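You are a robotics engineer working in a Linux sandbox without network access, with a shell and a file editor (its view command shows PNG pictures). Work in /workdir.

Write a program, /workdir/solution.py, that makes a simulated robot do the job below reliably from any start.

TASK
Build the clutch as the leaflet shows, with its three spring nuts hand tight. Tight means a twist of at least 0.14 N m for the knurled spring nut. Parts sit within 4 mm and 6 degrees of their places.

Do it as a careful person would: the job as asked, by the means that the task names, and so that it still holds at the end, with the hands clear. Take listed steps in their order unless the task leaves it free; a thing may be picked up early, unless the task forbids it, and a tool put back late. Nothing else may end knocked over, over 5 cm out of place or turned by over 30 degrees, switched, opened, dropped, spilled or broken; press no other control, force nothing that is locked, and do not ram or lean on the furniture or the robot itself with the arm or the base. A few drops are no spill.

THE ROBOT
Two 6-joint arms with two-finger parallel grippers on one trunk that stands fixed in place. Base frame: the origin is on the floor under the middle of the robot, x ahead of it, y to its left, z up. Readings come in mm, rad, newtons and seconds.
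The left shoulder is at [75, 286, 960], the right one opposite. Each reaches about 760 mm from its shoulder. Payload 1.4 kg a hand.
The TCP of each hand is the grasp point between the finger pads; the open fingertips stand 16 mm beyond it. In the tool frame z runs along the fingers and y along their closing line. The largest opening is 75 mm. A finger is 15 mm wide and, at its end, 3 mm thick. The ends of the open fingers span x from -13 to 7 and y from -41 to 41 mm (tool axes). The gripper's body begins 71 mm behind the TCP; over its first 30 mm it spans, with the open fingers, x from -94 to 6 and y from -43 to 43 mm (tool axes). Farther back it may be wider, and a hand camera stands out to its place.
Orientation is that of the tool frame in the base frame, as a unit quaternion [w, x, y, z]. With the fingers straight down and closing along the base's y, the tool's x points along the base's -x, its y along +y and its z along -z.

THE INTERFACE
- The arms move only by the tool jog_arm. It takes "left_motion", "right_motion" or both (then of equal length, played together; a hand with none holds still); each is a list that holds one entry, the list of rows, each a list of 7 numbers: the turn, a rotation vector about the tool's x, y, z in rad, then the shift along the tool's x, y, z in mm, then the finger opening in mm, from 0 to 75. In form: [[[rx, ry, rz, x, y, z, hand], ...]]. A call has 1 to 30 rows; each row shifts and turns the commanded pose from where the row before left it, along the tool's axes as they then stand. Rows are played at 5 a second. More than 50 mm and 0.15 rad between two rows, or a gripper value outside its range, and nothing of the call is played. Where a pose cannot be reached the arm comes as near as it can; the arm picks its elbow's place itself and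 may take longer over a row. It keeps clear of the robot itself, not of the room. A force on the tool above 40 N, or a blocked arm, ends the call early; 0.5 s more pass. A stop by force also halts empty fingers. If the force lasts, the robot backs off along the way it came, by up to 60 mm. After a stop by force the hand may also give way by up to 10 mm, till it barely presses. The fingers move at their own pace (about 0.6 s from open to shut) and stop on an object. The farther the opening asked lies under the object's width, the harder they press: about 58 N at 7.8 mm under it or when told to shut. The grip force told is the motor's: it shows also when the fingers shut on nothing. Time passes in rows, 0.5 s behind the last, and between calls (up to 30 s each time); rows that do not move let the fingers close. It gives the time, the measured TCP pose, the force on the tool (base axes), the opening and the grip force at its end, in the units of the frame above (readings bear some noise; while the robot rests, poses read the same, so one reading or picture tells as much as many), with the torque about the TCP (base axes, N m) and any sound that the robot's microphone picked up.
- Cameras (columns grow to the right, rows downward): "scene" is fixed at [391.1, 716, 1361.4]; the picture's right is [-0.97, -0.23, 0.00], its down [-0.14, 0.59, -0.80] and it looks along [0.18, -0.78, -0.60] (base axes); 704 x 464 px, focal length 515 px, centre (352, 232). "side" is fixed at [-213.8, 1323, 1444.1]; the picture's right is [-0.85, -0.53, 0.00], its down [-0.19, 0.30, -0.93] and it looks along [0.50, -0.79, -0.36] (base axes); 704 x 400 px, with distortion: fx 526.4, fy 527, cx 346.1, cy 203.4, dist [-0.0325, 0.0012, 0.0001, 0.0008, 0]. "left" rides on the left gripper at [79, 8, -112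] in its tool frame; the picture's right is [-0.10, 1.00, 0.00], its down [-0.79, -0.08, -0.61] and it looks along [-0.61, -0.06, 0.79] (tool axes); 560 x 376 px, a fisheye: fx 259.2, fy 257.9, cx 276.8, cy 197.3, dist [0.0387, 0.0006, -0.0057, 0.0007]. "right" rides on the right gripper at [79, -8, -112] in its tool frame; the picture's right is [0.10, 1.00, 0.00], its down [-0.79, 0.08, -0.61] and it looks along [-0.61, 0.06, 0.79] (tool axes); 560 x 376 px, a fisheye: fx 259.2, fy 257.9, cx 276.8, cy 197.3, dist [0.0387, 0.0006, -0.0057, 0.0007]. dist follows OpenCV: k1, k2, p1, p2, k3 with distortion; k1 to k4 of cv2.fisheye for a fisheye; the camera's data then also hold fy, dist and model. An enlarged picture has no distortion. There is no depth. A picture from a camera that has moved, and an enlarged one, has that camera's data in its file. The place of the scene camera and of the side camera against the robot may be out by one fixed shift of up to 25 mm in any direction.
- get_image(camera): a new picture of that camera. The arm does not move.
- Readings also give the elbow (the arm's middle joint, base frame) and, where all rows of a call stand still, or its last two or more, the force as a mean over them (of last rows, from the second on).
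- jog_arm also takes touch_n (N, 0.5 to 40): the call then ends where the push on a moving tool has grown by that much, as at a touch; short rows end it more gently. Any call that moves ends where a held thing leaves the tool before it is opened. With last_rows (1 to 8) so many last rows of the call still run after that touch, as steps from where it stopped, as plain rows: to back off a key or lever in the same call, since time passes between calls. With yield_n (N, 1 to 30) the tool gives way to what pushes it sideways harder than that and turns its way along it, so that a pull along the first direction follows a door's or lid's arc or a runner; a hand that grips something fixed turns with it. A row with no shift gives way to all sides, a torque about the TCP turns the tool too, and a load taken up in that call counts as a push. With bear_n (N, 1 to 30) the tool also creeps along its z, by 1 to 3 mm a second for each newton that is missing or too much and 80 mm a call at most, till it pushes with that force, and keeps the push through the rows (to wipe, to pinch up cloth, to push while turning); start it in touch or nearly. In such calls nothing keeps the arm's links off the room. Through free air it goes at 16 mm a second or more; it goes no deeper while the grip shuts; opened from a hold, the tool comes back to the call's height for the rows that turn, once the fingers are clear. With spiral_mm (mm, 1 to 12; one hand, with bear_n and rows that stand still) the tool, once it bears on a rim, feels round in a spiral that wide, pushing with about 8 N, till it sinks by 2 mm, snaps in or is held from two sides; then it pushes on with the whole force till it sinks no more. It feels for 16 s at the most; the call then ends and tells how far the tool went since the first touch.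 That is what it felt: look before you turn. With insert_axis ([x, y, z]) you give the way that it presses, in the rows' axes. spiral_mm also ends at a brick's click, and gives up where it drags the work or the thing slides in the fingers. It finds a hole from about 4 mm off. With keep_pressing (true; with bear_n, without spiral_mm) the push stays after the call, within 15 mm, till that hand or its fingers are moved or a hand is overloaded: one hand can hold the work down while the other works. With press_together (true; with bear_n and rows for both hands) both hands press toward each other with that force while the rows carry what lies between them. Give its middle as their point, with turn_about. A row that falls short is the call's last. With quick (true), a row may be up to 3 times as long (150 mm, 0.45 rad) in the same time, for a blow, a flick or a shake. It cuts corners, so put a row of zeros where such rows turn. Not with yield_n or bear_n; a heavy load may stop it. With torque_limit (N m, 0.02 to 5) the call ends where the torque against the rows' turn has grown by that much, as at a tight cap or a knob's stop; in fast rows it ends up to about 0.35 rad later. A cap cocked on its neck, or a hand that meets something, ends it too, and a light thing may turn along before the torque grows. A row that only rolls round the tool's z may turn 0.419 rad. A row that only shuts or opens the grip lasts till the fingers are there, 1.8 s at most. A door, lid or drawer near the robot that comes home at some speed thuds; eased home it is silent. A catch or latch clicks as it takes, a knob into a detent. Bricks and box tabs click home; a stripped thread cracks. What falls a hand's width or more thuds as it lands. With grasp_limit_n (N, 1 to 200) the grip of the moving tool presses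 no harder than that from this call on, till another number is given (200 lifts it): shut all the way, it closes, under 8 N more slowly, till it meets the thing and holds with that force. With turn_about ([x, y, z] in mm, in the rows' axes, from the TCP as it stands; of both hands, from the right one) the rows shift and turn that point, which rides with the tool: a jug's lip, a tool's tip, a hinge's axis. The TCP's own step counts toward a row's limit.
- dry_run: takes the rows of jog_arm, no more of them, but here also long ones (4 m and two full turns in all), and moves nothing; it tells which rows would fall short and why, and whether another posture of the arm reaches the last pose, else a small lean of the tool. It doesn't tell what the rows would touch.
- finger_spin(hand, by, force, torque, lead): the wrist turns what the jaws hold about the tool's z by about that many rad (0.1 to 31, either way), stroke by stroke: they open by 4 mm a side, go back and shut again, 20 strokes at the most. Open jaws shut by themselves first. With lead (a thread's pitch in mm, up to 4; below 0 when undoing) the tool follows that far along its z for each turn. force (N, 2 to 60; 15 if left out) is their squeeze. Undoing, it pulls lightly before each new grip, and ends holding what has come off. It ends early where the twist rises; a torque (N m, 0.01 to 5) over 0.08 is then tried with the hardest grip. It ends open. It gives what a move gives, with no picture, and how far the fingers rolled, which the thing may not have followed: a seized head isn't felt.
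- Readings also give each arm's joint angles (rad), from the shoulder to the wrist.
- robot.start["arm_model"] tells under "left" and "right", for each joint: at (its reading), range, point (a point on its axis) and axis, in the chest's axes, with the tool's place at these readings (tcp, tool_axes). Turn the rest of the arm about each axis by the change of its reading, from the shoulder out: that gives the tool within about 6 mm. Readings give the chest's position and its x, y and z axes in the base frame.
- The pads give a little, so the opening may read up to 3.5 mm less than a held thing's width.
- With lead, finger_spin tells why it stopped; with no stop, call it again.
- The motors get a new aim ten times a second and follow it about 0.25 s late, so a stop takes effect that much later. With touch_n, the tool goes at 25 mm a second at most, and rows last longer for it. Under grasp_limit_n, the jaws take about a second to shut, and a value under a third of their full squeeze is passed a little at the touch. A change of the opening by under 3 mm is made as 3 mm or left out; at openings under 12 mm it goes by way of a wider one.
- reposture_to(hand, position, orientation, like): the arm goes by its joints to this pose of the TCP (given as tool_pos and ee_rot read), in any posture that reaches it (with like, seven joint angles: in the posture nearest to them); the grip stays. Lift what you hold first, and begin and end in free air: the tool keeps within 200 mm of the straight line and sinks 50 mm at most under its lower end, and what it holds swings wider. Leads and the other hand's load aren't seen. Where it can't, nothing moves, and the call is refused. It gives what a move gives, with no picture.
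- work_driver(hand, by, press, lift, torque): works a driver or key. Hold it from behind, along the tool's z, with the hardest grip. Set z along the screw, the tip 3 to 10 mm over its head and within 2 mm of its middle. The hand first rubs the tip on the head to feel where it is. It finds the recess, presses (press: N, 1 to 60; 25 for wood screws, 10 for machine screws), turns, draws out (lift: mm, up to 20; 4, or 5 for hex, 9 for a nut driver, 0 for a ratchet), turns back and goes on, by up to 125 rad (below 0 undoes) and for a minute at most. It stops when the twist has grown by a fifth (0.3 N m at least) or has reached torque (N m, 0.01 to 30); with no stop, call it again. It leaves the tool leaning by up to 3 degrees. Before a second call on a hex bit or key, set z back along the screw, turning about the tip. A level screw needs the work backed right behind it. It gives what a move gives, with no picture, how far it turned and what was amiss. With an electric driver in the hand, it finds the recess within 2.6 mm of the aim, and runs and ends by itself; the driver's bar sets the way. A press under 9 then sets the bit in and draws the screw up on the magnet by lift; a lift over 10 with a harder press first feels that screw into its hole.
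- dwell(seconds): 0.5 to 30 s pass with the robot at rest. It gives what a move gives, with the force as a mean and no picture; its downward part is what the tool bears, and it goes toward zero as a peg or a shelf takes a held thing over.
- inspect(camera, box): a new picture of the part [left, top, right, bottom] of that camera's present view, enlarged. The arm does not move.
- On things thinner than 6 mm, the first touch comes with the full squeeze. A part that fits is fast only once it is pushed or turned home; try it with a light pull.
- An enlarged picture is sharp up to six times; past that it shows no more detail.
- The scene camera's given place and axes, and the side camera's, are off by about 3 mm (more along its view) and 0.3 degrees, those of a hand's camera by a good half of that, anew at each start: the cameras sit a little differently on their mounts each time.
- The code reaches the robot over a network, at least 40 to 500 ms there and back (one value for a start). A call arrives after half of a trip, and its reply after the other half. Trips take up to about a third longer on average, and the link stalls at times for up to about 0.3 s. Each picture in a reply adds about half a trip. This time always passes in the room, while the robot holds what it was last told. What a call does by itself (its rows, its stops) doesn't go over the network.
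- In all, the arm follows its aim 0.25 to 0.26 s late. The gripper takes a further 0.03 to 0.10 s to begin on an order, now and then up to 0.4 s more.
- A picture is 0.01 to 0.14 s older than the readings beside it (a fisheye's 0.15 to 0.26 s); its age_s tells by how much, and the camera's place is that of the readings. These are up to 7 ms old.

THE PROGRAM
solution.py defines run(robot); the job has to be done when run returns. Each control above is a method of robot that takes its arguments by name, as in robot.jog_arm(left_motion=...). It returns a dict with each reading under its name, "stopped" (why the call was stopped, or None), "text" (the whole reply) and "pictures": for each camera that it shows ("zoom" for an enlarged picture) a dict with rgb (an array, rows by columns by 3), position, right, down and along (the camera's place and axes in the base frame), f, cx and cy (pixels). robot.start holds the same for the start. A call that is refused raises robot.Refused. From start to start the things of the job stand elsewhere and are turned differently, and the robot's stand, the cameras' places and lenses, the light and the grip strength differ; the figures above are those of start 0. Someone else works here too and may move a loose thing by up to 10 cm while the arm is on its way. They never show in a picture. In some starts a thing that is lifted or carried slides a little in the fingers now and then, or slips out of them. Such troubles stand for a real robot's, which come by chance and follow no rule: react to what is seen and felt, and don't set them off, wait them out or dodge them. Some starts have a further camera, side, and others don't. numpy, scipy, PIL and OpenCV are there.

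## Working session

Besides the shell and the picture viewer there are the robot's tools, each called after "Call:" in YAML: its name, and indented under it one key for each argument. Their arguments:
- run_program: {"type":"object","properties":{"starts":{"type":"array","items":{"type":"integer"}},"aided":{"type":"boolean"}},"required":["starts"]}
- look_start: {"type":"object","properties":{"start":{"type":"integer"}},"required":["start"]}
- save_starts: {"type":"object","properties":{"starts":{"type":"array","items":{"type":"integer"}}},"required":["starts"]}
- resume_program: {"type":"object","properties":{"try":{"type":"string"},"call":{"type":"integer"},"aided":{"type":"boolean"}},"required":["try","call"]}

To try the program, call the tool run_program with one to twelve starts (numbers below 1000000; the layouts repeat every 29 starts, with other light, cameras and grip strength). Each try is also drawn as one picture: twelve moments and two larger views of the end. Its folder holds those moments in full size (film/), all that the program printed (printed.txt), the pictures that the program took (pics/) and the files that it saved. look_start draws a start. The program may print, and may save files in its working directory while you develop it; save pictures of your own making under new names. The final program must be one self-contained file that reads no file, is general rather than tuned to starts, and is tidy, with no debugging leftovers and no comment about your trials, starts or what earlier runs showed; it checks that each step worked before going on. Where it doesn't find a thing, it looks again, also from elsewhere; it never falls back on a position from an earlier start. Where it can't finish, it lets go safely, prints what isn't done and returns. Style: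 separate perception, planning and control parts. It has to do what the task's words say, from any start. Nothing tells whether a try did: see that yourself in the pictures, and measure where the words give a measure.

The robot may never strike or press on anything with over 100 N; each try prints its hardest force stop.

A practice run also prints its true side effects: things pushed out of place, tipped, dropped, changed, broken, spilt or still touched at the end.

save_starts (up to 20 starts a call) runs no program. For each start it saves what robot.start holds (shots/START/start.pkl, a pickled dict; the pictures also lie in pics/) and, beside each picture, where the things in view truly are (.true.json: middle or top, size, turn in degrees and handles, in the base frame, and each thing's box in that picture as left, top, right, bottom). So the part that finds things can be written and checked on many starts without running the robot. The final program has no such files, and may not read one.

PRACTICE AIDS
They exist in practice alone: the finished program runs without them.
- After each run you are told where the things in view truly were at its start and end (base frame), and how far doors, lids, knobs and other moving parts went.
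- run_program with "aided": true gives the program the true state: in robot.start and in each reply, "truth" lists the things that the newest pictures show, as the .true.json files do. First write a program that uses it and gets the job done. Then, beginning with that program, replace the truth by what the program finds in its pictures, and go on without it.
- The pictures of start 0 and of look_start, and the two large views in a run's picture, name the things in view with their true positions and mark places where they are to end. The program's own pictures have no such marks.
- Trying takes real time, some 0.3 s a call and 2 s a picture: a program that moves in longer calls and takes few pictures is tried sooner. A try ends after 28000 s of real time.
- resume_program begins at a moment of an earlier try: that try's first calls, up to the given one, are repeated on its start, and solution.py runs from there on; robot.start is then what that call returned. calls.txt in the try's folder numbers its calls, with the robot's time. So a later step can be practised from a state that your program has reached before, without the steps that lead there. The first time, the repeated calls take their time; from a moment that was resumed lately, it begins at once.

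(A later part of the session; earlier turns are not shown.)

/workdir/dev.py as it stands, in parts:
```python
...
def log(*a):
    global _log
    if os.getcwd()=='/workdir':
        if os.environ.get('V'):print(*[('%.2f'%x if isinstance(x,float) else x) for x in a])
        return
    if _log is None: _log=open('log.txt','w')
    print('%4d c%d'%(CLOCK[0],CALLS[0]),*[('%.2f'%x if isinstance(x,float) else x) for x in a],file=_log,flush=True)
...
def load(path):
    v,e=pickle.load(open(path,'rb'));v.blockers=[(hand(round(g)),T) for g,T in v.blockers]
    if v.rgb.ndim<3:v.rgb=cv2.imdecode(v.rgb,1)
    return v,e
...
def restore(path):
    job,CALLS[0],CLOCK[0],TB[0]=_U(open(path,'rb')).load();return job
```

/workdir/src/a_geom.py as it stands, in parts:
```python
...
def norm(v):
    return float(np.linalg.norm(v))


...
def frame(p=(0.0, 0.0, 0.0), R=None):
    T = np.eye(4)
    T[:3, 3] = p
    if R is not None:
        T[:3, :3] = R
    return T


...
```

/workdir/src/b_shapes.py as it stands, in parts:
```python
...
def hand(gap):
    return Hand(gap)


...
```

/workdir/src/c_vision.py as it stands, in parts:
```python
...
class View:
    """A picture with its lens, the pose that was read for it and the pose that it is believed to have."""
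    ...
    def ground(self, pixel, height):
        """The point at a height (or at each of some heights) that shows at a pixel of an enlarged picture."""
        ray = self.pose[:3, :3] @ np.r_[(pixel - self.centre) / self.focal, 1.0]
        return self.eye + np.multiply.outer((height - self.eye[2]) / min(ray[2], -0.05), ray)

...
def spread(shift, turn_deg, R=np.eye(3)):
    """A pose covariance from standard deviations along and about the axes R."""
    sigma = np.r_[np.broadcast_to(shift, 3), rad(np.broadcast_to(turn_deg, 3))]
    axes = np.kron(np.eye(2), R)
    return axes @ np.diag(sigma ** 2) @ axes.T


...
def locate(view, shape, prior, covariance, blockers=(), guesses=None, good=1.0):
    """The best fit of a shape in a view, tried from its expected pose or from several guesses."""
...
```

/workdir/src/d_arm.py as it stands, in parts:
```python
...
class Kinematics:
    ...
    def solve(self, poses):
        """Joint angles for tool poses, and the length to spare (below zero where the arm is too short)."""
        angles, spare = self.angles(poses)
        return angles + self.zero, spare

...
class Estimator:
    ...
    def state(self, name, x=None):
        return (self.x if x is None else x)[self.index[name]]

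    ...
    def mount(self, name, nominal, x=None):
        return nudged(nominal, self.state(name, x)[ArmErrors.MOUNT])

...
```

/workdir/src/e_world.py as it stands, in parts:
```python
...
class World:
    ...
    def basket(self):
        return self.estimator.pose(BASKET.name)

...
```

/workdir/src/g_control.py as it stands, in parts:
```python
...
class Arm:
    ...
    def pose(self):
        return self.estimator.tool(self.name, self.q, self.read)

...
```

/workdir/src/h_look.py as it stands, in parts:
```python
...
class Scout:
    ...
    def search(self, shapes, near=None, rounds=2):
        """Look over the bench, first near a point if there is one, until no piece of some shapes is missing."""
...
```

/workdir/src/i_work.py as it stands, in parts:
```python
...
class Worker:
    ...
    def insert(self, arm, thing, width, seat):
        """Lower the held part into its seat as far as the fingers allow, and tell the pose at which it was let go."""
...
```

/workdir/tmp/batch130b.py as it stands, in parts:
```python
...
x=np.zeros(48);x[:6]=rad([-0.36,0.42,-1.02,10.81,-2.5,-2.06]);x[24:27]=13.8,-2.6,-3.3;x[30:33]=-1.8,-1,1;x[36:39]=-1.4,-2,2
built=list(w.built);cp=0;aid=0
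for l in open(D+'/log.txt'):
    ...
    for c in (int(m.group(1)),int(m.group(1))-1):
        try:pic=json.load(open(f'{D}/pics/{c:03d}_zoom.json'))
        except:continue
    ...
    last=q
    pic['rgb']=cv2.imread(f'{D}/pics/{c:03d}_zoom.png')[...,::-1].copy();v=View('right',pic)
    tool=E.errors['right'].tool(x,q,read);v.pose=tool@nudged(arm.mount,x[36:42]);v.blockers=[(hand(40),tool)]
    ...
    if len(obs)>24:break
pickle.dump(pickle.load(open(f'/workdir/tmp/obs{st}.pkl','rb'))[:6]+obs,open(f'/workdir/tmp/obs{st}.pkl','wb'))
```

```bash
cd /workdir && python3 - <<'E'
import re
s=open('tmp/batch130b.py').read()
s=s.replace("built=list","import os\nnames=sorted((n for n in os.listdir(D+'/pics') if n.endswith('json') and not n.startswith('000')),key=lambda n:int(n.split('_')[0]));calls=[int(l.split()[0]) for l in open(D+'/calls.txt') if 'inspect' in l or 'get_image' in l];PIC={c:D+'/pics/'+n[:-5] for c,n in zip(calls,names)}\nbuilt=list")
s=s.replace("f'{D}/pics/{c:03d}_zoom.json'","PIC[c]+'.json'").replace("f'{D}/pics/{c:03d}_zoom.png'","PIC[c]+'.png'").replace("[:6]+obs","[:5]+obs")
open('tmp/batch130b.py','w').write(s)
E
python3 tmp/batch130b.py 130 | head -5;python3 tmp/batch130.py 130 | tail -40
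```

```text
23 0 0.68 1015 [-8.   5.2  8.5] [ 0.5 -0.4  0.1] [43. 37. 60. 52. 91.  1.]
25 0 0.73 980 [-0.7  4.1  9.1] [ 0.7 -0.7  0.1] [ 40.  44.  58.  37.  81. -18.]
40 0 0.72 1022 [-1.8  4.1  8.2] [ 0.7 -0.6  0.2] [13. 40. 70. 63. 68. 84.]
91 0 0.64 939 [-4.7  5.1  9.8] [ 0.5 -0.6  0.3] [ 31.  35.  71.  26.  79. -15.]
110 0 0.73 974 [-20.1  -0.9   9.7] [ 0.3  0.2 -0.4] [ 1.  1. 99. 69. 92.  2.]
15 274.7348661642625 52.17158465679997
030_wide.pkl [-0.6 -1.9 -3.4] [-0.3 -0.2 -0. ] [10. 42. 50. 77. 61. 91.] 15
041_wide.pkl [-2.2 -0.3 -1.5] [ 0.1 -0.3  0.2] [13. 40. 71. 63. 68. 84.] 8
052_wide.pkl [1.2 0.2 0.3] [ 0.5 -0.2  0.1] [-11.  41.  68.  68.  70.  71.] 3
1035_wide.pkl [ 1.2  1.  -0.6] [-0.4 -0.7 -0.2] [10. 38. 71. 60. 93.  4.] 5
1094_wide.pkl [ 1.3  0.9 -0.6] [-0.6 -0.9 -0.1] [10. 38. 71. 60. 93.  4.] 5
23 [-1.2 -0.9 -1.4] [-0.3  0.  -0.1] [43. 37. 60. 52. 91.  1.] 6
25 [ 3.5 -2.   0.1] [-0.  -0.  -0.1] [ 40.  44.  58.  37.  81. -18.] 17
40 [5.5 1.  0.6] [0.2 0.1 0.6] [13. 40. 70. 63. 68. 84.] 44
91 [-0.9  2.   1.9] [0.1 0.1 0.2] [ 31.  35.  71.  26.  79. -15.] 9
110 [-3.  -1.9  1.4] [-0.2 -0.1 -0.4] [ 1.  1. 99. 69. 92.  2.] 18
134 [-3.4  1.   0.4] [0.  0.1 0. ] [ 31.  28.  74.  35.  68. -32.] 13
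153 [-2.7 -1.8  1.7] [-0.2 -0.1 -0.4] [  1.   1. 100.  69.  92.   2.] 17
175 [ 4.6  3.2 -2.2] [0.  0.3 0.3] [ 19.  31.  54.  62.  58. -54.] 40
285 [-1.3 -0.8  2. ] [0. 0. 0.] [45. 45. 60. 31. 94.  4.] 6
341 [-3.  -1.6  1.7] [-0.3 -0.1 -0.4] [  1.   0. 101.  69.  93.   3.] 18
JOINT [ 0.33 -0.31  1.33  9.35 -2.69 -1.11] [-0.52 -1.63 -2.7  13.11 -2.71 -1.9 ]
SAG [ 0.    0.12 -0.69  0.41  0.1  -0.  ] [ 0.   -1.99  0.57  0.52 -1.12  0.  ]
GAIN [-0.25 -0.55 -1.47 -0.4  -0.23 -0.16] [-0.88 -1.37 -0.14 -0.33 -0.88 -0.  ]
BASE [31.8 -7.7 -5. ] [-0.3 -0.4  0.1] [16.7 -6.4 -5.3] [-0.4  0.  -0.2]
TOOL [-2.4 -1.1  0.4] [0.2 0.  0. ] [-2.3  1.5  6. ] [-0.  -0.2 -0.3]
MOUNT [-1.8 -0.9  0.3] [ 0.1 -0.   0. ] [-1.3 -2.6  2.6] [ 0.  -0.1 -0.1]
```

```bash
cd /workdir && cat > tmp/gather.py <<'E'
import sys,glob,json,re,os;sys.path.insert(0,'/workdir');sys.path.insert(0,'/workdir/src')
import dev,pickle
from j_job import *
for st in sys.argv[1:]:
    D=f'/workdir/runs/026_start{st}'
    cps=sorted(int(os.path.basename(f)[:-4]) for f in glob.glob(D+'/cp/*.pkl'))
    job=dev.restore(D+f'/cp/{cps[-1]}.pkl');E=job.rig.estimator;w=job.world;built=list(w.built);TB=dev.TB[0]
    names=sorted((n for n in os.listdir(D+'/pics') if n.endswith('json') and not n.startswith('000')),key=lambda n:int(n.split('_')[0]));calls=[int(l.split()[0]) for l in open(D+'/calls.txt') if 'inspect' in l or 'get_image' in l];PIC={c:D+'/pics/'+n[:-5] for c,n in zip(calls,names)}
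    obs={'left':[],'right':[]};cp=0;seen=[]
    for l in open(D+'/log.txt'):
        if 'CHECKPOINT' in l:cp=int(l.split()[-1])
        m=re.search(r' c(\d+) #\d+ (left|right) (basket|tray) q',l)
        if not m:continue
        c=int(m.group(1));a=m.group(2);arm=job.rig.arms[a]
        if c not in PIC or len(obs[a])>34:continue
        pic=json.load(open(PIC[c]+'.json'))
        read=frame(pic['position'],Rotation.from_matrix(np.array([pic['right'],pic['down'],pic['along']]).T).as_matrix())@inv(arm.mount)
        q,sp=arm.kinematics.solve(read)
        if any(b==a and k==m.group(3) and abs(q-p).max()<rad(5) for b,k,p in seen):continue
        seen.append((a,m.group(3),q))
        pic['rgb']=cv2.imread(PIC[c]+'.png')[...,::-1].copy();v=View(a,pic)
        tool=E.tool(a,q,read);v.pose=tool@E.mount(a,arm.mount);v.blockers=[(hand(40),tool)]
        if m.group(3)=='basket':S=BASKET
        else:
            g=v.ground(v.size/2,TRAY_Z);S=min((PLATE_TRAY,PARTS_TRAY),key=lambda s:norm(E.pose(s.name)[:2,3]-g[:2]))
        fit=locate(v,S,E.pose(S.name),spread(8,1.2),[(s,w.basket@p) for s,p in built[:cp]],good=.62)
        if fit.quality>.55 and fit.count>150:obs[a].append((c,S.name,q,read,arm.mount,inv(v.pose)@fit.pose,fit.information))
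    pickle.dump((obs,{a:(job.rig.arms[a].kinematics,E.state(a)) for a in obs},{s.name:E.pose(s.name) for s in w.fixtures},TB),open(f'/workdir/tmp/sight{st}.pkl','wb'))
    print(st,{a:len(o) for a,o in obs.items()},np.round(TB[:3,3]-w.basket[:3,3],1),[np.round(deg(E.state(a)[:6]),1) for a in obs],[np.round(E.state(a)[24:27]) for a in obs],flush=True)
E
(python3 tmp/gather.py 121 122 125 126 127 & python3 tmp/gather.py 130 133 135 140 141; wait)
```

```text
121 {'left': 19, 'right': 35} [ 1.  4. -0.] [array([-0.2, -0. , -0.2, -1.8, -1.6,  4. ]), array([-0.3,  0.3,  0.1,  1. , -0.1, -1.3])] [array([-9.,  3., -1.]), array([ 2., -1., -2.])]
130 {'left': 35, 'right': 33} [ 2.8 -3.6 -0. ] [array([ 0. ,  0.1, -0.1,  1.8,  0.3, -2.5]), array([-0.5, -1.6, -2.7, 13.1, -2.7, -1.9])] [array([ 4.,  1., -3.]), array([17., -6., -5.])]
122 {'left': 24, 'right': 35} [ 4.3  2.3 -0. ] [array([-0.6, -0.1,  0.2,  1.6, -3.2,  1.3]), array([-0.3, -0.3,  0.5,  1.5, -0.5, -0.2])] [array([ 3.,  5., -2.]), array([ 3., -0., -3.])]
133 {'left': 23, 'right': 22} [-1.7 -2.9 -0. ] [array([ 0.3,  0.4,  0.2,  1.3,  1.6, -3.1]), array([-0.2, -0.5,  0.4, -1.5, -0.9, -0. ])] [array([ 7.,  0., -1.]), array([-4.,  2., -1.])]
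125 {'left': 35, 'right': 35} [-2.3 -4.4 -0. ] [array([ 0.3,  0.3, -0.1,  1.2,  1.6, -0.7]), array([-0.2, -0. , -0.4, -1.1, -1.5,  1. ])] [array([ 7.,  2., -3.]), array([-2., -0., -0.])]
135 {'left': 14, 'right': 35} [ 6.5 -1.3 -0. ] [array([ 0.3, -0.1,  0.5,  3.3,  1.8, -2.3]), array([ 0.3,  0.1, -0.5, -1.3,  1.1, -0.6])] [array([ 6., -2., -4.]), array([-14.,   1.,  -0.])]
126 {'left': 19, 'right': 35} [10.9  2.2 -0. ] [array([-0.2,  0.1, -0.1,  2.9, -1.2,  0.3]), array([ 0.4, -0.4,  0.3,  1.3,  1.7,  1.7])] [array([ 1.,  1., -4.]), array([-5., -1., -4.])]
140 {'left': 28, 'right': 35} [-1.  -7.6 -0. ] [array([ 0.3,  0.4, -0.3, -3.3,  2.4,  0.4]), array([-0.3, -0.2,  0.3, -0.6, -2. ,  2.8])] [array([-15.,   6.,   1.]), array([2., 1., 0.])]
127 {'left': 31, 'right': 35} [ 1.8  0.4 -0. ] [array([-0.1,  0.2,  0.1,  0.8, -0.5,  6.3]), array([ 0.2,  0.3,  0.7, -2.5,  1.1,  3.2])] [array([ 3.,  5., -3.]), array([-8., -2.,  2.])]
141 {'left': 34, 'right': 31} [ 3.5  1.6 -0. ] [array([ 0.4,  0. , -0.2,  0.8,  1.9,  2.9]), array([ 0.3, -0.3, -0.2,  2.4,  1.5, -0.8])] [array([ 0.,  0., -3.]), array([ 5.,  1., -3.])]
```

```bash
cd /workdir && ls && wc -l src/*.py
```

```text
L
S
T
__pycache__
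bak
chk.py
dev.py
dev0.py
ed.py
g1.py
g2.py
g3.py
g4.py
g5.py
g6.py
g7.py
j1.py
kin.py
mont.py
pfit.py
pics
r1.py
runs
shots
solution.py
src
start0
t1.py
t2.py
t3.py
t4.py
t5.py
tmp
tr.py
vis0.py
   106 src/a_geom.py
   482 src/b_shapes.py
   272 src/c_vision.py
   247 src/d_arm.py
   326 src/e_world.py
   331 src/f_plan.py
   304 src/g_control.py
   237 src/h_look.py
   231 src/i_work.py
   158 src/j_job.py
  2694 total
```

```bash
cd /workdir && cat src/a_geom.py src/b_shapes.py
```

```text
import collections
import functools
import itertools

import cv2
import numpy as np
from scipy.spatial import cKDTree
from scipy.spatial.transform import Rotation

# ======================================================================================
# GEOMETRY: poses are 4 x 4 matrices, lengths are mm, angles are rad unless named deg
# ======================================================================================
UP = np.array([0.0, 0.0, 1.0])
rad, deg = np.radians, np.degrees


def unit(v):
    v = np.asarray(v, float)
    return v / np.maximum(np.linalg.norm(v, axis=-1, keepdims=True), 1e-12)


def norm(v):
    return float(np.linalg.norm(v))


def rot(vector):
    return cv2.Rodrigues(np.asarray(vector, float).reshape(3, 1).copy())[0]


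def rotvec(R):
    return Rotation.from_matrix(R).as_rotvec()


def rot_z(angle):
    return rot([0.0, 0.0, angle])


def frame(p=(0.0, 0.0, 0.0), R=None):
    T = np.eye(4)
    T[:3, 3] = p
    if R is not None:
        T[:3, :3] = R
    return T


def inv(T):
    return frame(-T[:3, :3].T @ T[:3, 3], T[:3, :3].T)


def apply(T, points):
    return np.asarray(points, float) @ T[:3, :3].T + T[:3, 3]


def shifted(T, d):
    return frame(T[:3, 3] + d, T[:3, :3])


def turned(T, vector, pivot=None):
    """T turned by a rotation vector of the parent frame about a point (its origin by default)."""
    pivot = T[:3, 3] if pivot is None else np.asarray(pivot, float)
    R = rot(vector)
    return frame(pivot + R @ (T[:3, 3] - pivot), R @ T[:3, :3])


def nudged(T, step):
    """T shifted by step[:3] and turned by step[3:] about its origin, along the parent's axes."""
    return frame(T[:3, 3] + step[:3], rot(step[3:]) @ T[:3, :3])


def offset(A, B):
    """The step that nudges B into A."""
    return np.r_[A[:3, 3] - B[:3, 3], rotvec(A[:3, :3] @ B[:3, :3].T)]


def small_offset(A, B):
    R = A[:3, :3] @ B[:3, :3].T
    return np.r_[A[:3, 3] - B[:3, 3], (R[2, 1] - R[1, 2]) / 2, (R[0, 2] - R[2, 0]) / 2, (R[1, 0] - R[0, 1]) / 2]


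def wrap(angle, period=2 * np.pi):
    return (angle + period / 2) % period - period / 2


def yaw_of(T):
    return float(np.arctan2(T[1, 0] - T[0, 1], T[0, 0] + T[1, 1]))


def angle_between(a, b):
    return float(np.arctan2(norm(np.cross(a, b)), np.dot(a, b)))


def tilt_of(T):
    return angle_between(T[:3, 2], UP)


def swing(a, b):
    """The shortest rotation vector that takes direction a to direction b."""
    return unit(np.cross(a, b)) * angle_between(a, b)


def heading(angle):
    return np.array([np.cos(angle), np.sin(angle), 0.0])


def skew(v):
    return np.array([[0, -v[2], v[1]], [v[2], 0, -v[0]], [-v[1], v[0], 0.0]])
from a_geom import *


# ======================================================================================
# PART MODELS: edges to look for and solids that hide them; z is up from the underside
# ======================================================================================
TABLE_Z = 740.0
TRAY_Z = TABLE_Z + 9.0
FLOOR, HUB_TOP, WALL_TOP, BOSS_TOP, STUD_TOP = 42.0, 63.7, 65.7, 55.2, 91.5
CUP_SEAT, NUT_START, NUT_SEAT = 48.5, 88.2, 82.0
STUD_CIRCLE = 24.0
STUD_ANGLES = rad(np.array([90.0, 210.0, 330.0]))


def polar(r, a, z=0.0):
    return np.array([r * np.cos(a), r * np.sin(a), z])


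STUDS = np.array([polar(STUD_CIRCLE, a) for a in STUD_ANGLES])


class Shape:
    """Crease edges (point, tangent, two face normals), upright cylinders, and solid tubes and boxes.

    It looks the same after a turn by its period about z; a round shape has the period 0."""

    def __init__(self, name, height, radius, period=0.0):
        self.name, self.height, self.radius, self.period = name, height, radius, period
        self.creases = np.zeros((0, 4, 3))
        self.coarse = np.zeros(0, bool)
        self.cylinders, self.solids, self.boxes, self.false_turns = [], [], [], []

    def crease(self, points, tangent, first, second, coarse=True):
        rows = np.stack([np.broadcast_to(v, points.shape) for v in (points, tangent, first, second)], 1)
        self.creases = np.vstack([self.creases, rows])
        self.coarse = np.r_[self.coarse, np.full(len(rows), coarse)]

    def line(self, a, b, first, second, n, coarse=True):
        a, b = np.asarray(a, float), np.asarray(b, float)
        self.crease(a + (b - a) * ((np.arange(n) + 0.5) / n)[:, None], unit(b - a), first, second, coarse)

    def arc(self, r, z, outward, upward, n, span=(0.0, 2 * np.pi), centre=(0.0, 0.0, 0.0)):
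        a = span[0] + (span[1] - span[0]) * (np.arange(n) + 0.5) / n
        radial = np.c_[np.cos(a), np.sin(a), 0 * a]
        self.crease(radial * r + z * UP + centre, np.cross(UP, radial), radial * outward, UP * upward)

    def teeth(self, count, radii, widths, phase, z, outward):
        pitch = 2 * np.pi / count
        outline = [(radii[0], -widths[0] / 2), (radii[1], -widths[1] / 2), (radii[1], widths[1] / 2),
                   (radii[0], widths[0] / 2), (radii[0], 1 - widths[0] / 2)]
        for i in range(count):
            corners = [polar(r, phase + (i + part) * pitch, z) for r, part in outline]
            for a, b in zip(corners, corners[1:]):
                self.line(a, b, outward * np.cross(unit(b - a), UP), UP, 1, coarse=False)

    def cylinder(self, r, z0, z1, n, centre=(0.0, 0.0, 0.0)):
        self.cylinders.append((np.asarray(centre), r, z0 + (z1 - z0) * (np.arange(n) + 0.5) / n))

    def solid(self, r0, r1, z0, z1, centre=(0.0, 0.0, 0.0), keep=None):
        self.solids.append((np.asarray(centre), r0, r1, z0, z1, keep))

    def box(self, centre, half_x, half_y, z0, z1, spacing):
        middle, half = np.array([*centre, (z0 + z1) / 2]), np.array([half_x, half_y, (z1 - z0) / 2])
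        self.boxes.append((middle, half))
        corners = middle + half * [(1, -1, 1), (1, 1, 1), (-1, 1, 1), (-1, -1, 1)]
        for a, b in zip(corners, np.roll(corners, -1, 0)):
            self.line(a, b, np.cross(unit(b - a), UP), UP, int(np.ceil(norm(b - a) / spacing)))

    def edges(self, eye):
        """Points, tangents and the coarse flag of the edges that face an eye in the shape's frame."""
        toward = unit(eye - self.creases[:, 0])
        facing = np.einsum("nk,nfk->nf", toward, self.creases[:, 2:]).max(1) > 0.08
        points, tangents, coarse = [self.creases[facing, 0]], [self.creases[facing, 1]], [self.coarse[facing]]
        for centre, r, heights in self.cylinders:
            away = (eye - centre)[:2]
            if norm(away) > 1.5 * r:
                for side in (-1, 1):
                    a = np.arctan2(away[1], away[0]) + side * np.arccos(r / norm(away))
                    points.append(centre + polar(r, a) + heights[:, None] * UP)
                    tangents.append(np.tile(UP, (len(heights), 1)))
                    coarse.append(np.ones(len(heights), bool))
        return np.vstack(points), np.vstack(tangents), np.concatenate(coarse)

    def contains(self, points, margin=0.0):
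        """Which points lie in the solids, grown by a margin."""
        inside = np.zeros(points.shape[:-1], bool)
        near = (points[..., 2] > -margin) & (points[..., 2] < self.height + margin)
        near &= np.hypot(points[..., 0], points[..., 1]) < self.radius + margin
        points = points[near]
        hit = np.zeros(len(points), bool)
        for centre, r0, r1, z0, z1, keep in self.solids:
            r = np.hypot(points[:, 0] - centre[0], points[:, 1] - centre[1])
            k = (points[:, 2] > z0 - margin) & (points[:, 2] < z1 + margin) & (r < r1 + margin)
            if r0:
                k &= r > r0 - margin
            if keep:
                k[k] = keep(points[k], margin)
            hit |= k
        for middle, half in self.boxes:
            hit |= (np.abs(points - middle) < half + margin).all(1)
        inside[near] = hit
        return inside

    def distance(self, points):
        """How far points lie outside the solids; slots, small holes and the room under a plate count as filled."""
        out = np.full(len(points), np.inf)
        for centre, r0, r1, z0, z1, _ in self.solids:
            r = np.hypot(points[:, 0] - centre[0], points[:, 1] - centre[1])
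            aside = np.maximum(r - r1, r0 - r) if r0 > 20 else r - r1
            below = z0 - points[:, 2] if r1 < 20 else -np.inf
            out = np.minimum(out, np.maximum(aside, np.maximum(points[:, 2] - z1, below)))
        for middle, half in self.boxes:
            out = np.minimum(out, (np.abs(points - middle) - half).max(1))
        return out

    def cloud(self):
        """Points on the rims and sides of the solids."""
        points = []
        for centre, r0, r1, z0, z1, _ in self.solids:
            levels = np.linspace(z1, z0, 2 + int((z1 - z0) / 4)) if r1 < 20 else [z1] if z0 else [z1, z0]
            for r, z in itertools.product([r0, r1] if r0 > 20 else [r1], levels):
                a = np.linspace(0, 2 * np.pi, 5 + int(1.6 * r), endpoint=False)
                points.append(centre + np.c_[r * np.cos(a), r * np.sin(a), z + 0 * a])
        for middle, half in self.boxes:
            corners = middle + half * [(1, -1, 1), (1, 1, 1), (-1, 1, 1), (-1, -1, 1)]
            for a, b in zip(corners, np.roll(corners, -1, 0)):
                points.append(np.linspace(a, b, int(norm(b - a) / 4) + 1, endpoint=False))
        return np.vstack(points)

    def pieces(self):
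        """Sets of points whose convex hulls make up the boxes and solids."""
        pieces = [middle + half * list(itertools.product((-1, 1), repeat=3)) for middle, half in self.boxes]
        angles = np.arange(25) * np.pi / 12
        for centre, r0, r1, z0, z1, _ in self.solids:
            hollow = r0 > 20
            for span in zip(angles, angles[1:]) if hollow else [angles]:
                pieces.append(centre + [polar(r, a, z) for r in (r0 * hollow, r1) for a in span for z in (z0, z1)])
        return pieces

    def turns(self):
        """The turns about z that leave the shape as it is, in steps of 10 degrees for a round one."""
        return np.array([frame(R=rot_z(a)) for a in np.arange(0, 2 * np.pi - 1e-6, self.period or rad(10))])

    def ways_up(self, pose):
        """The poses, either end up, that are the same as this one."""
        return [pose]

    def lookalikes(self, pose):
        """Nearby poses that a fit could mistake for this one."""
        return [pose @ frame(R=rot_z(a)) for a in self.false_turns]

    def flipped(self, pose):
        return pose @ turned(np.eye(4), [np.pi, 0, 0], self.height / 2 * UP)

    def untwisted(self, pose, like):
        """A pose of a round shape, with the spin about its axis taken from another pose."""
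        return pose if self.period else frame(pose[:3, 3], rot(swing(like[:3, 2], pose[:3, 2])) @ like[:3, :3])

    def middle(self, pose):
        return apply(pose, [0.0, 0.0, self.height / 2])

    def bounds(self, pose):
        """Points on the two end rims of the cylinder that holds the shape."""
        return apply(pose, [polar(self.radius, a, z) for a in np.arange(16) * np.pi / 8 for z in (0.0, self.height)])

    def hides(self, points, eye):
        """Which points (in the shape's frame) it hides from an eye."""
        rays = unit(eye - points)
        middle = np.array([0.0, 0.0, self.height / 2]) - points
        along = (middle * rays).sum(1)
        half = self.radius ** 2 + self.height ** 2 / 4 - (middle * middle).sum(1) + along ** 2
        crossing = np.flatnonzero((half > 0) & (along + np.sqrt(np.abs(half)) > 1))
        hidden = np.zeros(len(points), bool)
        if len(crossing):
            half, along = np.sqrt(half[crossing]), along[crossing]
            first, last = np.maximum(along - half, 0.7), along + half
            steps = np.linspace(0, 1, 70 if self.radius > 30 else 30) ** 1.4
            t = first[:, None] + (last - first)[:, None] * steps
            hidden[crossing] = self.contains(points[crossing, None] + rays[crossing, None] * t[..., None], -0.25).any(1)
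        return hidden


def on_sector(count, half_width, wanted):
    """A test for points within (or outside) evenly spaced radial strips."""
    def keep(points, margin):
        aside = np.abs(wrap(np.arctan2(points[:, 1], points[:, 0]), 2 * np.pi / count)) * 60.0
        return aside < half_width + margin if wanted else aside > half_width - margin
    return keep


def basket_shape():
    s = Shape("clutch basket", STUD_TOP, 114.0, 2 * np.pi)
    s.box((0, 0), 80, 80, 0, 13, 4.4)
    s.teeth(54, (67.17, 71.8), (0.6, 0.4), rad(1.667), 35.8, 1)
    slot = 7.755 / 60
    for i in range(8):
        span = (i * np.pi / 4 + slot, (i + 1) * np.pi / 4 - slot)
        s.arc(62.35, WALL_TOP, 1, 1, 12, span)
        s.arc(58.58, WALL_TOP, -1, 1, 12, span)
        for a, side in zip(span, (-1, 1)):
            face = side * np.cross(UP, heading(a))
            s.line(polar(62.35, a, FLOOR), polar(62.35, a, WALL_TOP), heading(a), face, 8)
            s.line(polar(58.58, a, FLOOR), polar(58.58, a, WALL_TOP), -heading(a), face, 8)
            s.line(polar(58.58, a, WALL_TOP), polar(62.35, a, WALL_TOP), face, UP, 2)
    s.teeth(30, (39.86, 41.25), (0.7, 0.29), 0.0, HUB_TOP, 1)
    s.arc(36.5, HUB_TOP, -1, 1, 70)
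    s.arc(36.5, FLOOR, -1, 1, 50)
    s.arc(8.95, BOSS_TOP, 1, 1, 24)
    s.arc(4.31, BOSS_TOP, -1, 1, 16)
    s.arc(8.95, FLOOR, 1, 1, 24)
    s.cylinder(8.95, FLOOR, BOSS_TOP, 5)
    for stud in STUDS * 1.004:
        s.cylinder(2.7, FLOOR, 79.0, 12, stud)
        s.cylinder(3.0, 79.0, STUD_TOP - 1, 8, stud)
        s.arc(2.1, STUD_TOP, 1, 1, 8, centre=stud)
        s.solid(0, 2.9, FLOOR, STUD_TOP - 0.3, stud)
    s.solid(0, 69.5, 27, 35.8)
    s.solid(0, 62.35, 13, FLOOR)
    s.solid(58.58, 62.35, FLOOR, WALL_TOP, keep=on_sector(8, 7.755, False))
    s.solid(36.5, 40.2, FLOOR, HUB_TOP)
    s.solid(4.31, 8.95, FLOOR, BOSS_TOP)
    return s


def friction_shape():
    inner, outer, tip, half = 43.1, 56.95, 62.5, 6.34
    s = Shape("friction plate", 3.0, 63.0, rad(45))
    s.arc(inner, 2.5, -1, 1, 60)
    tab = np.arcsin(half / outer)
    for i in range(8):
        R = rot_z(i * np.pi / 4)
        s.arc(outer, 2.5, 1, 1, 8, (i * np.pi / 4 + tab, (i + 1) * np.pi / 4 - tab))
        s.line(R @ [tip, -half, 2.5], R @ [tip, half, 2.5], R[:, 0], UP, 4)
        for side in (-1, 1):
            s.line(R @ [outer, side * half, 2.5], R @ [tip, side * half, 2.5], side * R[:, 1], UP, 3)
    for i in range(24):
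        a = (i + 0.5) * np.pi / 12
        s.arc(55.9, 3.0, 0, 1, 2, (a - 0.111, a + 0.111))
        for side in (-1, 1):
            s.line(polar(44.2, a + side * 0.111, 3), polar(55.9, a + side * 0.111, 3), UP, UP, 3)
    s.false_turns = rad([15, -15])
    s.solid(inner, outer, 0, 2.7)
    s.solid(outer - 1, tip, 0, 2.7, keep=on_sector(8, half, True))
    return s


def steel_shape():
    s = Shape("steel plate", 2.0, 56.0, rad(12))
    s.arc(56.0, 2.0, 1, 1, 120)
    s.teeth(30, (42.78, 41.2), (0.71, 0.37), rad(6.0), 2.0, -1)
    s.coarse |= np.abs((s.creases[:, 1] * unit(s.creases[:, 0])).sum(1)) < 0.3
    s.solid(42.8, 56, 0, 2)
    return s


PLATE_TOP, KNOB_TOP, KNOB_RADIUS = 13.85, 24.8, 7.62


def pressure_shape():
    s = Shape("pressure plate", KNOB_TOP, 56.0, rad(120))
    s.arc(56.1, PLATE_TOP, 1, 1, 100)
    s.arc(56.1, 0.0, 1, -1, 70)
    s.cylinder(56.1, 0.0, PLATE_TOP, 4)
    for hole in STUDS:
        s.arc(11.33, PLATE_TOP, -1, 1, 30, centre=hole)
        s.arc(11.33, PLATE_TOP - 3, -1, -1, 20, centre=hole)
    for i in range(6):
        a, b = rad(30 + 60 * i), rad(90 + 60 * i)
        face = heading((a + b) / 2)
        s.line(polar(KNOB_RADIUS, a, KNOB_TOP), polar(KNOB_RADIUS, b, KNOB_TOP), face, UP, 3)
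        s.line(polar(KNOB_RADIUS, a, PLATE_TOP), polar(KNOB_RADIUS, b, PLATE_TOP), face, face, 3)
        s.line(polar(KNOB_RADIUS, a, PLATE_TOP), polar(KNOB_RADIUS, a, KNOB_TOP), face, heading(a - np.pi / 6), 3)
    s.solid(0, 56, PLATE_TOP - 3, PLATE_TOP,
            keep=lambda p, margin: np.linalg.norm(p[:, None, :2] - STUDS[:, :2], axis=2).min(1) > 11.13 - margin)
    s.solid(43, 55.9, 0, PLATE_TOP - 3)
    s.solid(0, 6.5, PLATE_TOP, KNOB_TOP)
    return s


def turned_shape(name, profile, solids):
    """A round part from its outline (r, z), which runs from the underside outward, up and inward again."""
    profile = np.array(profile, float)
    s = Shape(name, profile[:, 1].max(), profile[:, 0].max())
    for before, (r, z), after in zip(np.roll(profile, 1, 0), profile, np.roll(profile, -1, 0)):
        if r > 0:
            a = np.linspace(0, 2 * np.pi, 36 if r > 6 else 18, endpoint=False)
            radial = np.c_[np.cos(a), np.sin(a), 0 * a]
            faces = [radial * dz - UP * dr for dr, dz in unit([(r, z) - before, after - (r, z)])]
            s.crease(radial * r + z * UP, np.cross(UP, radial), *faces)
            if after[0] == r and after[1] > z:
                s.cylinder(r, z, after[1], 10 if after[1] > z + 3 else 2)
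    for solid in solids:
        s.solid(*solid)
    return s


def lifter_shape():
    stem, head, neck, top, tip, bevel = 3.8, 8.0, 13.3, 20.6, 1.0, 0.8
    return turned_shape("clutch lifter", [(0, 0), (stem - tip, 0), (stem, tip), (stem, neck), (head, neck),
                                          (head, top - bevel), (head - bevel, top), (0, top)],
                        [(0, stem, 0.6, neck), (0, head, neck, top - 0.6)])


def cup_shape():
    body, flange, neck, top, bore, hole, bevel = 10.52, 12.5, 20.5, 22.05, 9.37, 4.17, 0.45
    return turned_shape("spring cup", [(hole, 0), (body - bevel, 0), (body, bevel), (body, neck), (flange, neck),
                                       (flange, top), (bore, top), (bore - 0.5, 1.5), (hole, 1.5)],
                        [(bore, body, 0.3, top), (bore, flange, neck, top), (hole, body, 0.3, 1.5)])


def nut_shape():
    rim, collar, neck, top, hole, sink, bevel, ribs = 9.4, 9.05, 1.53, 13.1, 3.28, 3.77, 0.49, 9.45
    s = turned_shape("knurled spring nut", [(sink, 0), (collar - bevel, 0), (collar, bevel), (collar, neck),
                                            (rim, neck), (rim, top), (hole, top), (hole, 0.4)],
                     [(hole, collar, 0.3, top), (hole, rim, neck, top)])
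    s.cylinders = []
    s.cylinder(ribs, neck, top, 10)
    return s


class Spring(Shape):
    """A right-handed coil whose end turns lie flatter; seen from near its axis it looks like a tube."""

    PITCH = 4.44

    def __init__(self):
        super().__init__("clutch spring", 32.0, 8.0)
        coil, wire, turns, end, rise, low, high = 6.83, 1.13, 7.8, 0.88, 1.32, 1.2, 30.65
        self.coil, self.wire = coil, wire
        self.knots = np.array([0, end, turns - end, turns]), np.array([low, low + rise, high - rise, high])
        t = np.linspace(0.02, turns - 0.02, 150)
        self.core, self.along = self.point(t), unit(self.point(t + 0.01) - self.point(t - 0.01))
        self.solid(coil - wire, coil + wire, 1.0, 31.0)
        self.cylinder(coil + wire, 1.0, 31.0, 10)
        for (z, upward), outward in itertools.product(((1.0, -1), (31.0, 1)), (-1, 1)):
            self.arc(coil + outward * wire, z, outward, upward, 36)

    @staticmethod
    def end_on(eye):
        return abs(unit(eye - 16 * UP)[2]) > np.cos(rad(33))

    def ways_up(self, pose):
        middle_turn = self.knots[0][-1] / 2
        return [pose, pose @ turned(np.eye(4), np.pi * heading(2 * np.pi * middle_turn), 15.93 * UP)]

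    def lookalikes(self, pose):
        return [pose @ frame(self.PITCH * (turns + coils) * UP, rot_z(2 * np.pi * turns))
                for turns in (0, -1 / 3, 1 / 3) for coils in (0, -1, 1) if 0 < abs(turns) + abs(coils) and abs(turns + coils) < 1.2]

    def point(self, t):
        return np.c_[self.coil * np.cos(2 * np.pi * t), self.coil * np.sin(2 * np.pi * t), np.interp(t, *self.knots)]

    def edges(self, eye):
        if self.end_on(eye):
            return super().edges(eye)
        side = self.wire * unit(np.cross(self.along, eye - self.core))
        points = np.vstack([self.core + side, self.core - side])
        return points, np.vstack([self.along] * 2), np.ones(len(points), bool)

    def hides(self, points, eye):
        hidden = super().hides(points, eye)
        if self.end_on(eye):
            return hidden
        hidden |= self.contains(points, 1.0)
        rays, middle = unit(eye - points[hidden]), self.point(np.linspace(0, self.knots[0][-1], 320))
        away = middle - points[hidden, None]
        along = np.einsum("nmk,nk->nm", away, rays)
        hidden[hidden] = (((away * away).sum(2) - along ** 2 < (0.97 * self.wire) ** 2) & (along > 1.5)).any(1)
        return hidden


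class Tray(Shape):
    """A square board with a pair of rails at each rest for a plate, and with pegs (x, y, radius, top)."""

    HALF = 145.0

    def __init__(self, name, period, rests, pegs):
        super().__init__(name, 21.0, 206.0, period)
        self.rests = np.array([(x, y, 18.0) for x, y in rests])
        self.box((0, 0), self.HALF, self.HALF, 0, 9, 4.0)
        for (x, y), side in itertools.product(rests, (-31, 31)):
            self.box((x, y + side), 50, 4, 9, 18, 5.0)
        for x, y, r, top in pegs:
            self.arc(r, top, 1, 1, int(3 * r), centre=(x, y, 0))
            self.cylinder(r, 9, top, 3, (x, y, 0))
            self.solid(0, r, 9, top, (x, y, 0))

    def hides(self, points, eye):
        return np.zeros(len(points), bool)


PLATE_TRAY = Tray("plate tray", np.pi, list(itertools.product((-75, 75), (-75, 75))), [])
PARTS_TRAY = Tray("parts tray", 2 * np.pi, [(75, 75), (75, -75)],
                  [(x, y, 2.5, 17) for x in (-115, -75, -35) for y in (100, 40, -20)] + [(-75, -105, 9.5, 20)])
BASKET, FRICTION, STEEL, PRESSURE = basket_shape(), friction_shape(), steel_shape(), pressure_shape()
LIFTER, CUP, SPRING, NUT = lifter_shape(), cup_shape(), Spring(), nut_shape()
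LEAFLET = [FRICTION, STEEL, FRICTION, STEEL, FRICTION, LIFTER, PRESSURE, *[CUP] * 3, *[SPRING] * 3, *[NUT] * 3]
KINDS = list(dict.fromkeys(LEAFLET))
PLATES = (FRICTION, PRESSURE, STEEL)

FINGER_END, FINGER_BACK, FINGER_FRONT = 15.5, 7.3, -3.2
PAD = np.array([2.0, 0.0, 11.0])


class Hand:
    """The gripper at one opening, in the tool's frame, as convex pieces that each want some berth."""

    # A piece has two cross sections: z, x from and to, y from and to (for a finger: beyond its inner face).
    TIP = ((FINGER_END, FINGER_FRONT, FINGER_BACK, 0.0, 2.9), (-10.8, -26.0, 7.5, 0.0, 7.6))
    ROOT = ((-10.8, -26.0, 7.5, 0.3, 7.6), (-62.0, -85.0, 8.0, 2.5, 28.0))
    BODY = (((-60.0, -99.0, 10.0, -44.0, 44.0), (-95.0, -95.0, 10.0, -44.0, 44.0)),
            ((-95.0, -76.0, -12.0, -32.0, 32.0), (-215.0, -76.0, -12.0, -32.0, 32.0)))
    CAMERA = (((-104.0, 66.0, 89.0, -28.0, 28.0), (-124.0, 66.0, 102.5, -28.0, 28.0)),
              ((-112.0, -12.0, 70.0, -14.0, 14.0), (-130.0, -12.0, 70.0, -14.0, 14.0)))
    BERTHS = np.array([0.0, 0.0, 1.0, 1.0, 4.0, 4.0, 4.0, 4.0])

    def __init__(self, gap):
        self.gap = gap
        pieces = [self.piece(sections, side, gap / 2) for sections in (self.TIP, self.ROOT) for side in (-1, 1)]
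        pieces += [self.piece(sections) for sections in self.BODY + self.CAMERA]
        self.planes = np.array([self.faces(*piece) for piece in pieces])
        self.corners = np.array([[(x, y, z) for z, *sides in piece for x in sides[:2] for y in sides[2:]]
                                 for piece in pieces])

    @staticmethod
    def piece(sections, side=1, aside=0.0):
        return np.array([[z, x0, x1, *sorted(side * (np.array([y0, y1]) + aside))] for z, x0, x1, y0, y1 in sections])

    @staticmethod
    def faces(low, high):
        """The outward normals and offsets of a piece's six faces."""
        slope = (high[1:] - low[1:]) / (high[0] - low[0])
        normals = np.array([[0, 0, 1], [0, 0, -1], [-1, 0, slope[0]], [1, 0, -slope[1]], [0, -1, slope[2]],
                            [0, 1, -slope[3]]])
        limits = np.r_[low[0], -high[0], (low[1:] - slope * low[0]) * [-1, 1, -1, 1]]
        return np.c_[normals, limits] / np.linalg.norm(normals, axis=1)[:, None]

    def hides(self, points, eye):
        hidden = np.zeros(len(points), bool)
        for planes in self.planes[:6]:
            outside, rate = points @ planes[:, :3].T - planes[:, 3] - 1.0, (eye - points) @ planes[:, :3].T
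            crossing = -outside / np.where(np.abs(rate) < 1e-9, 1e-9, rate)
            hidden |= np.where(rate < 0, crossing, 0).max(1) < np.where(rate >= 0, crossing, 1).min(1)
        return hidden

    def clearance(self, points):
        """How far the nearest of some points stays outside the pieces' berths."""
        planes = self.planes.reshape(-1, 4)
        outside = (planes[:, :3] @ points.T - planes[:, 3:]).reshape(len(self.planes), 6, -1).max(1)
        return float((outside - self.BERTHS[:, None]).min(initial=np.inf))


@functools.lru_cache(maxsize=None)
def hand(gap):
    return Hand(gap)


class Fingers(Shape):
    """The edges of the fingers at one opening, as a thing to be fitted."""

    CORNERS = np.array([(6.94, 2.78, 16.51), (7.04, 7.6, -10.79), (7.49, 17.3, -35.0), (7.25, 0.04, 15.15),
                        (-3.18, 0.03, 15.36), (-15.99, -0.05, 0.0), (-34.67, 1.31, -20.0)])
    EDGES = ((0, 1, 14), (1, 2, 20), (3, 0, 3), (3, 4, 6), (4, 5, 10), (5, 6, 12))

    def __init__(self, gap):
        super().__init__("fingers", 0.0, 0.0)
        self.gap = gap

    def edges(self, eye):
        points, tangents = [], []
        for side, (a, b, n) in itertools.product((-1, 1), self.EDGES):
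            if b < 4 or self.gap / 2 - side * eye[1] > 10:
                first, last = (self.CORNERS[[a, b]] + [0, self.gap / 2, 0]) * [1, side, 1]
                points.append(first + (last - first) * np.linspace(0.1, 0.9, n)[:, None])
                tangents.append(np.tile(unit(last - first), (n, 1)))
        return np.vstack(points), np.vstack(tangents), np.ones(sum(map(len, points)), bool)

    def hides(self, points, eye):
        return np.zeros(len(points), bool)
```

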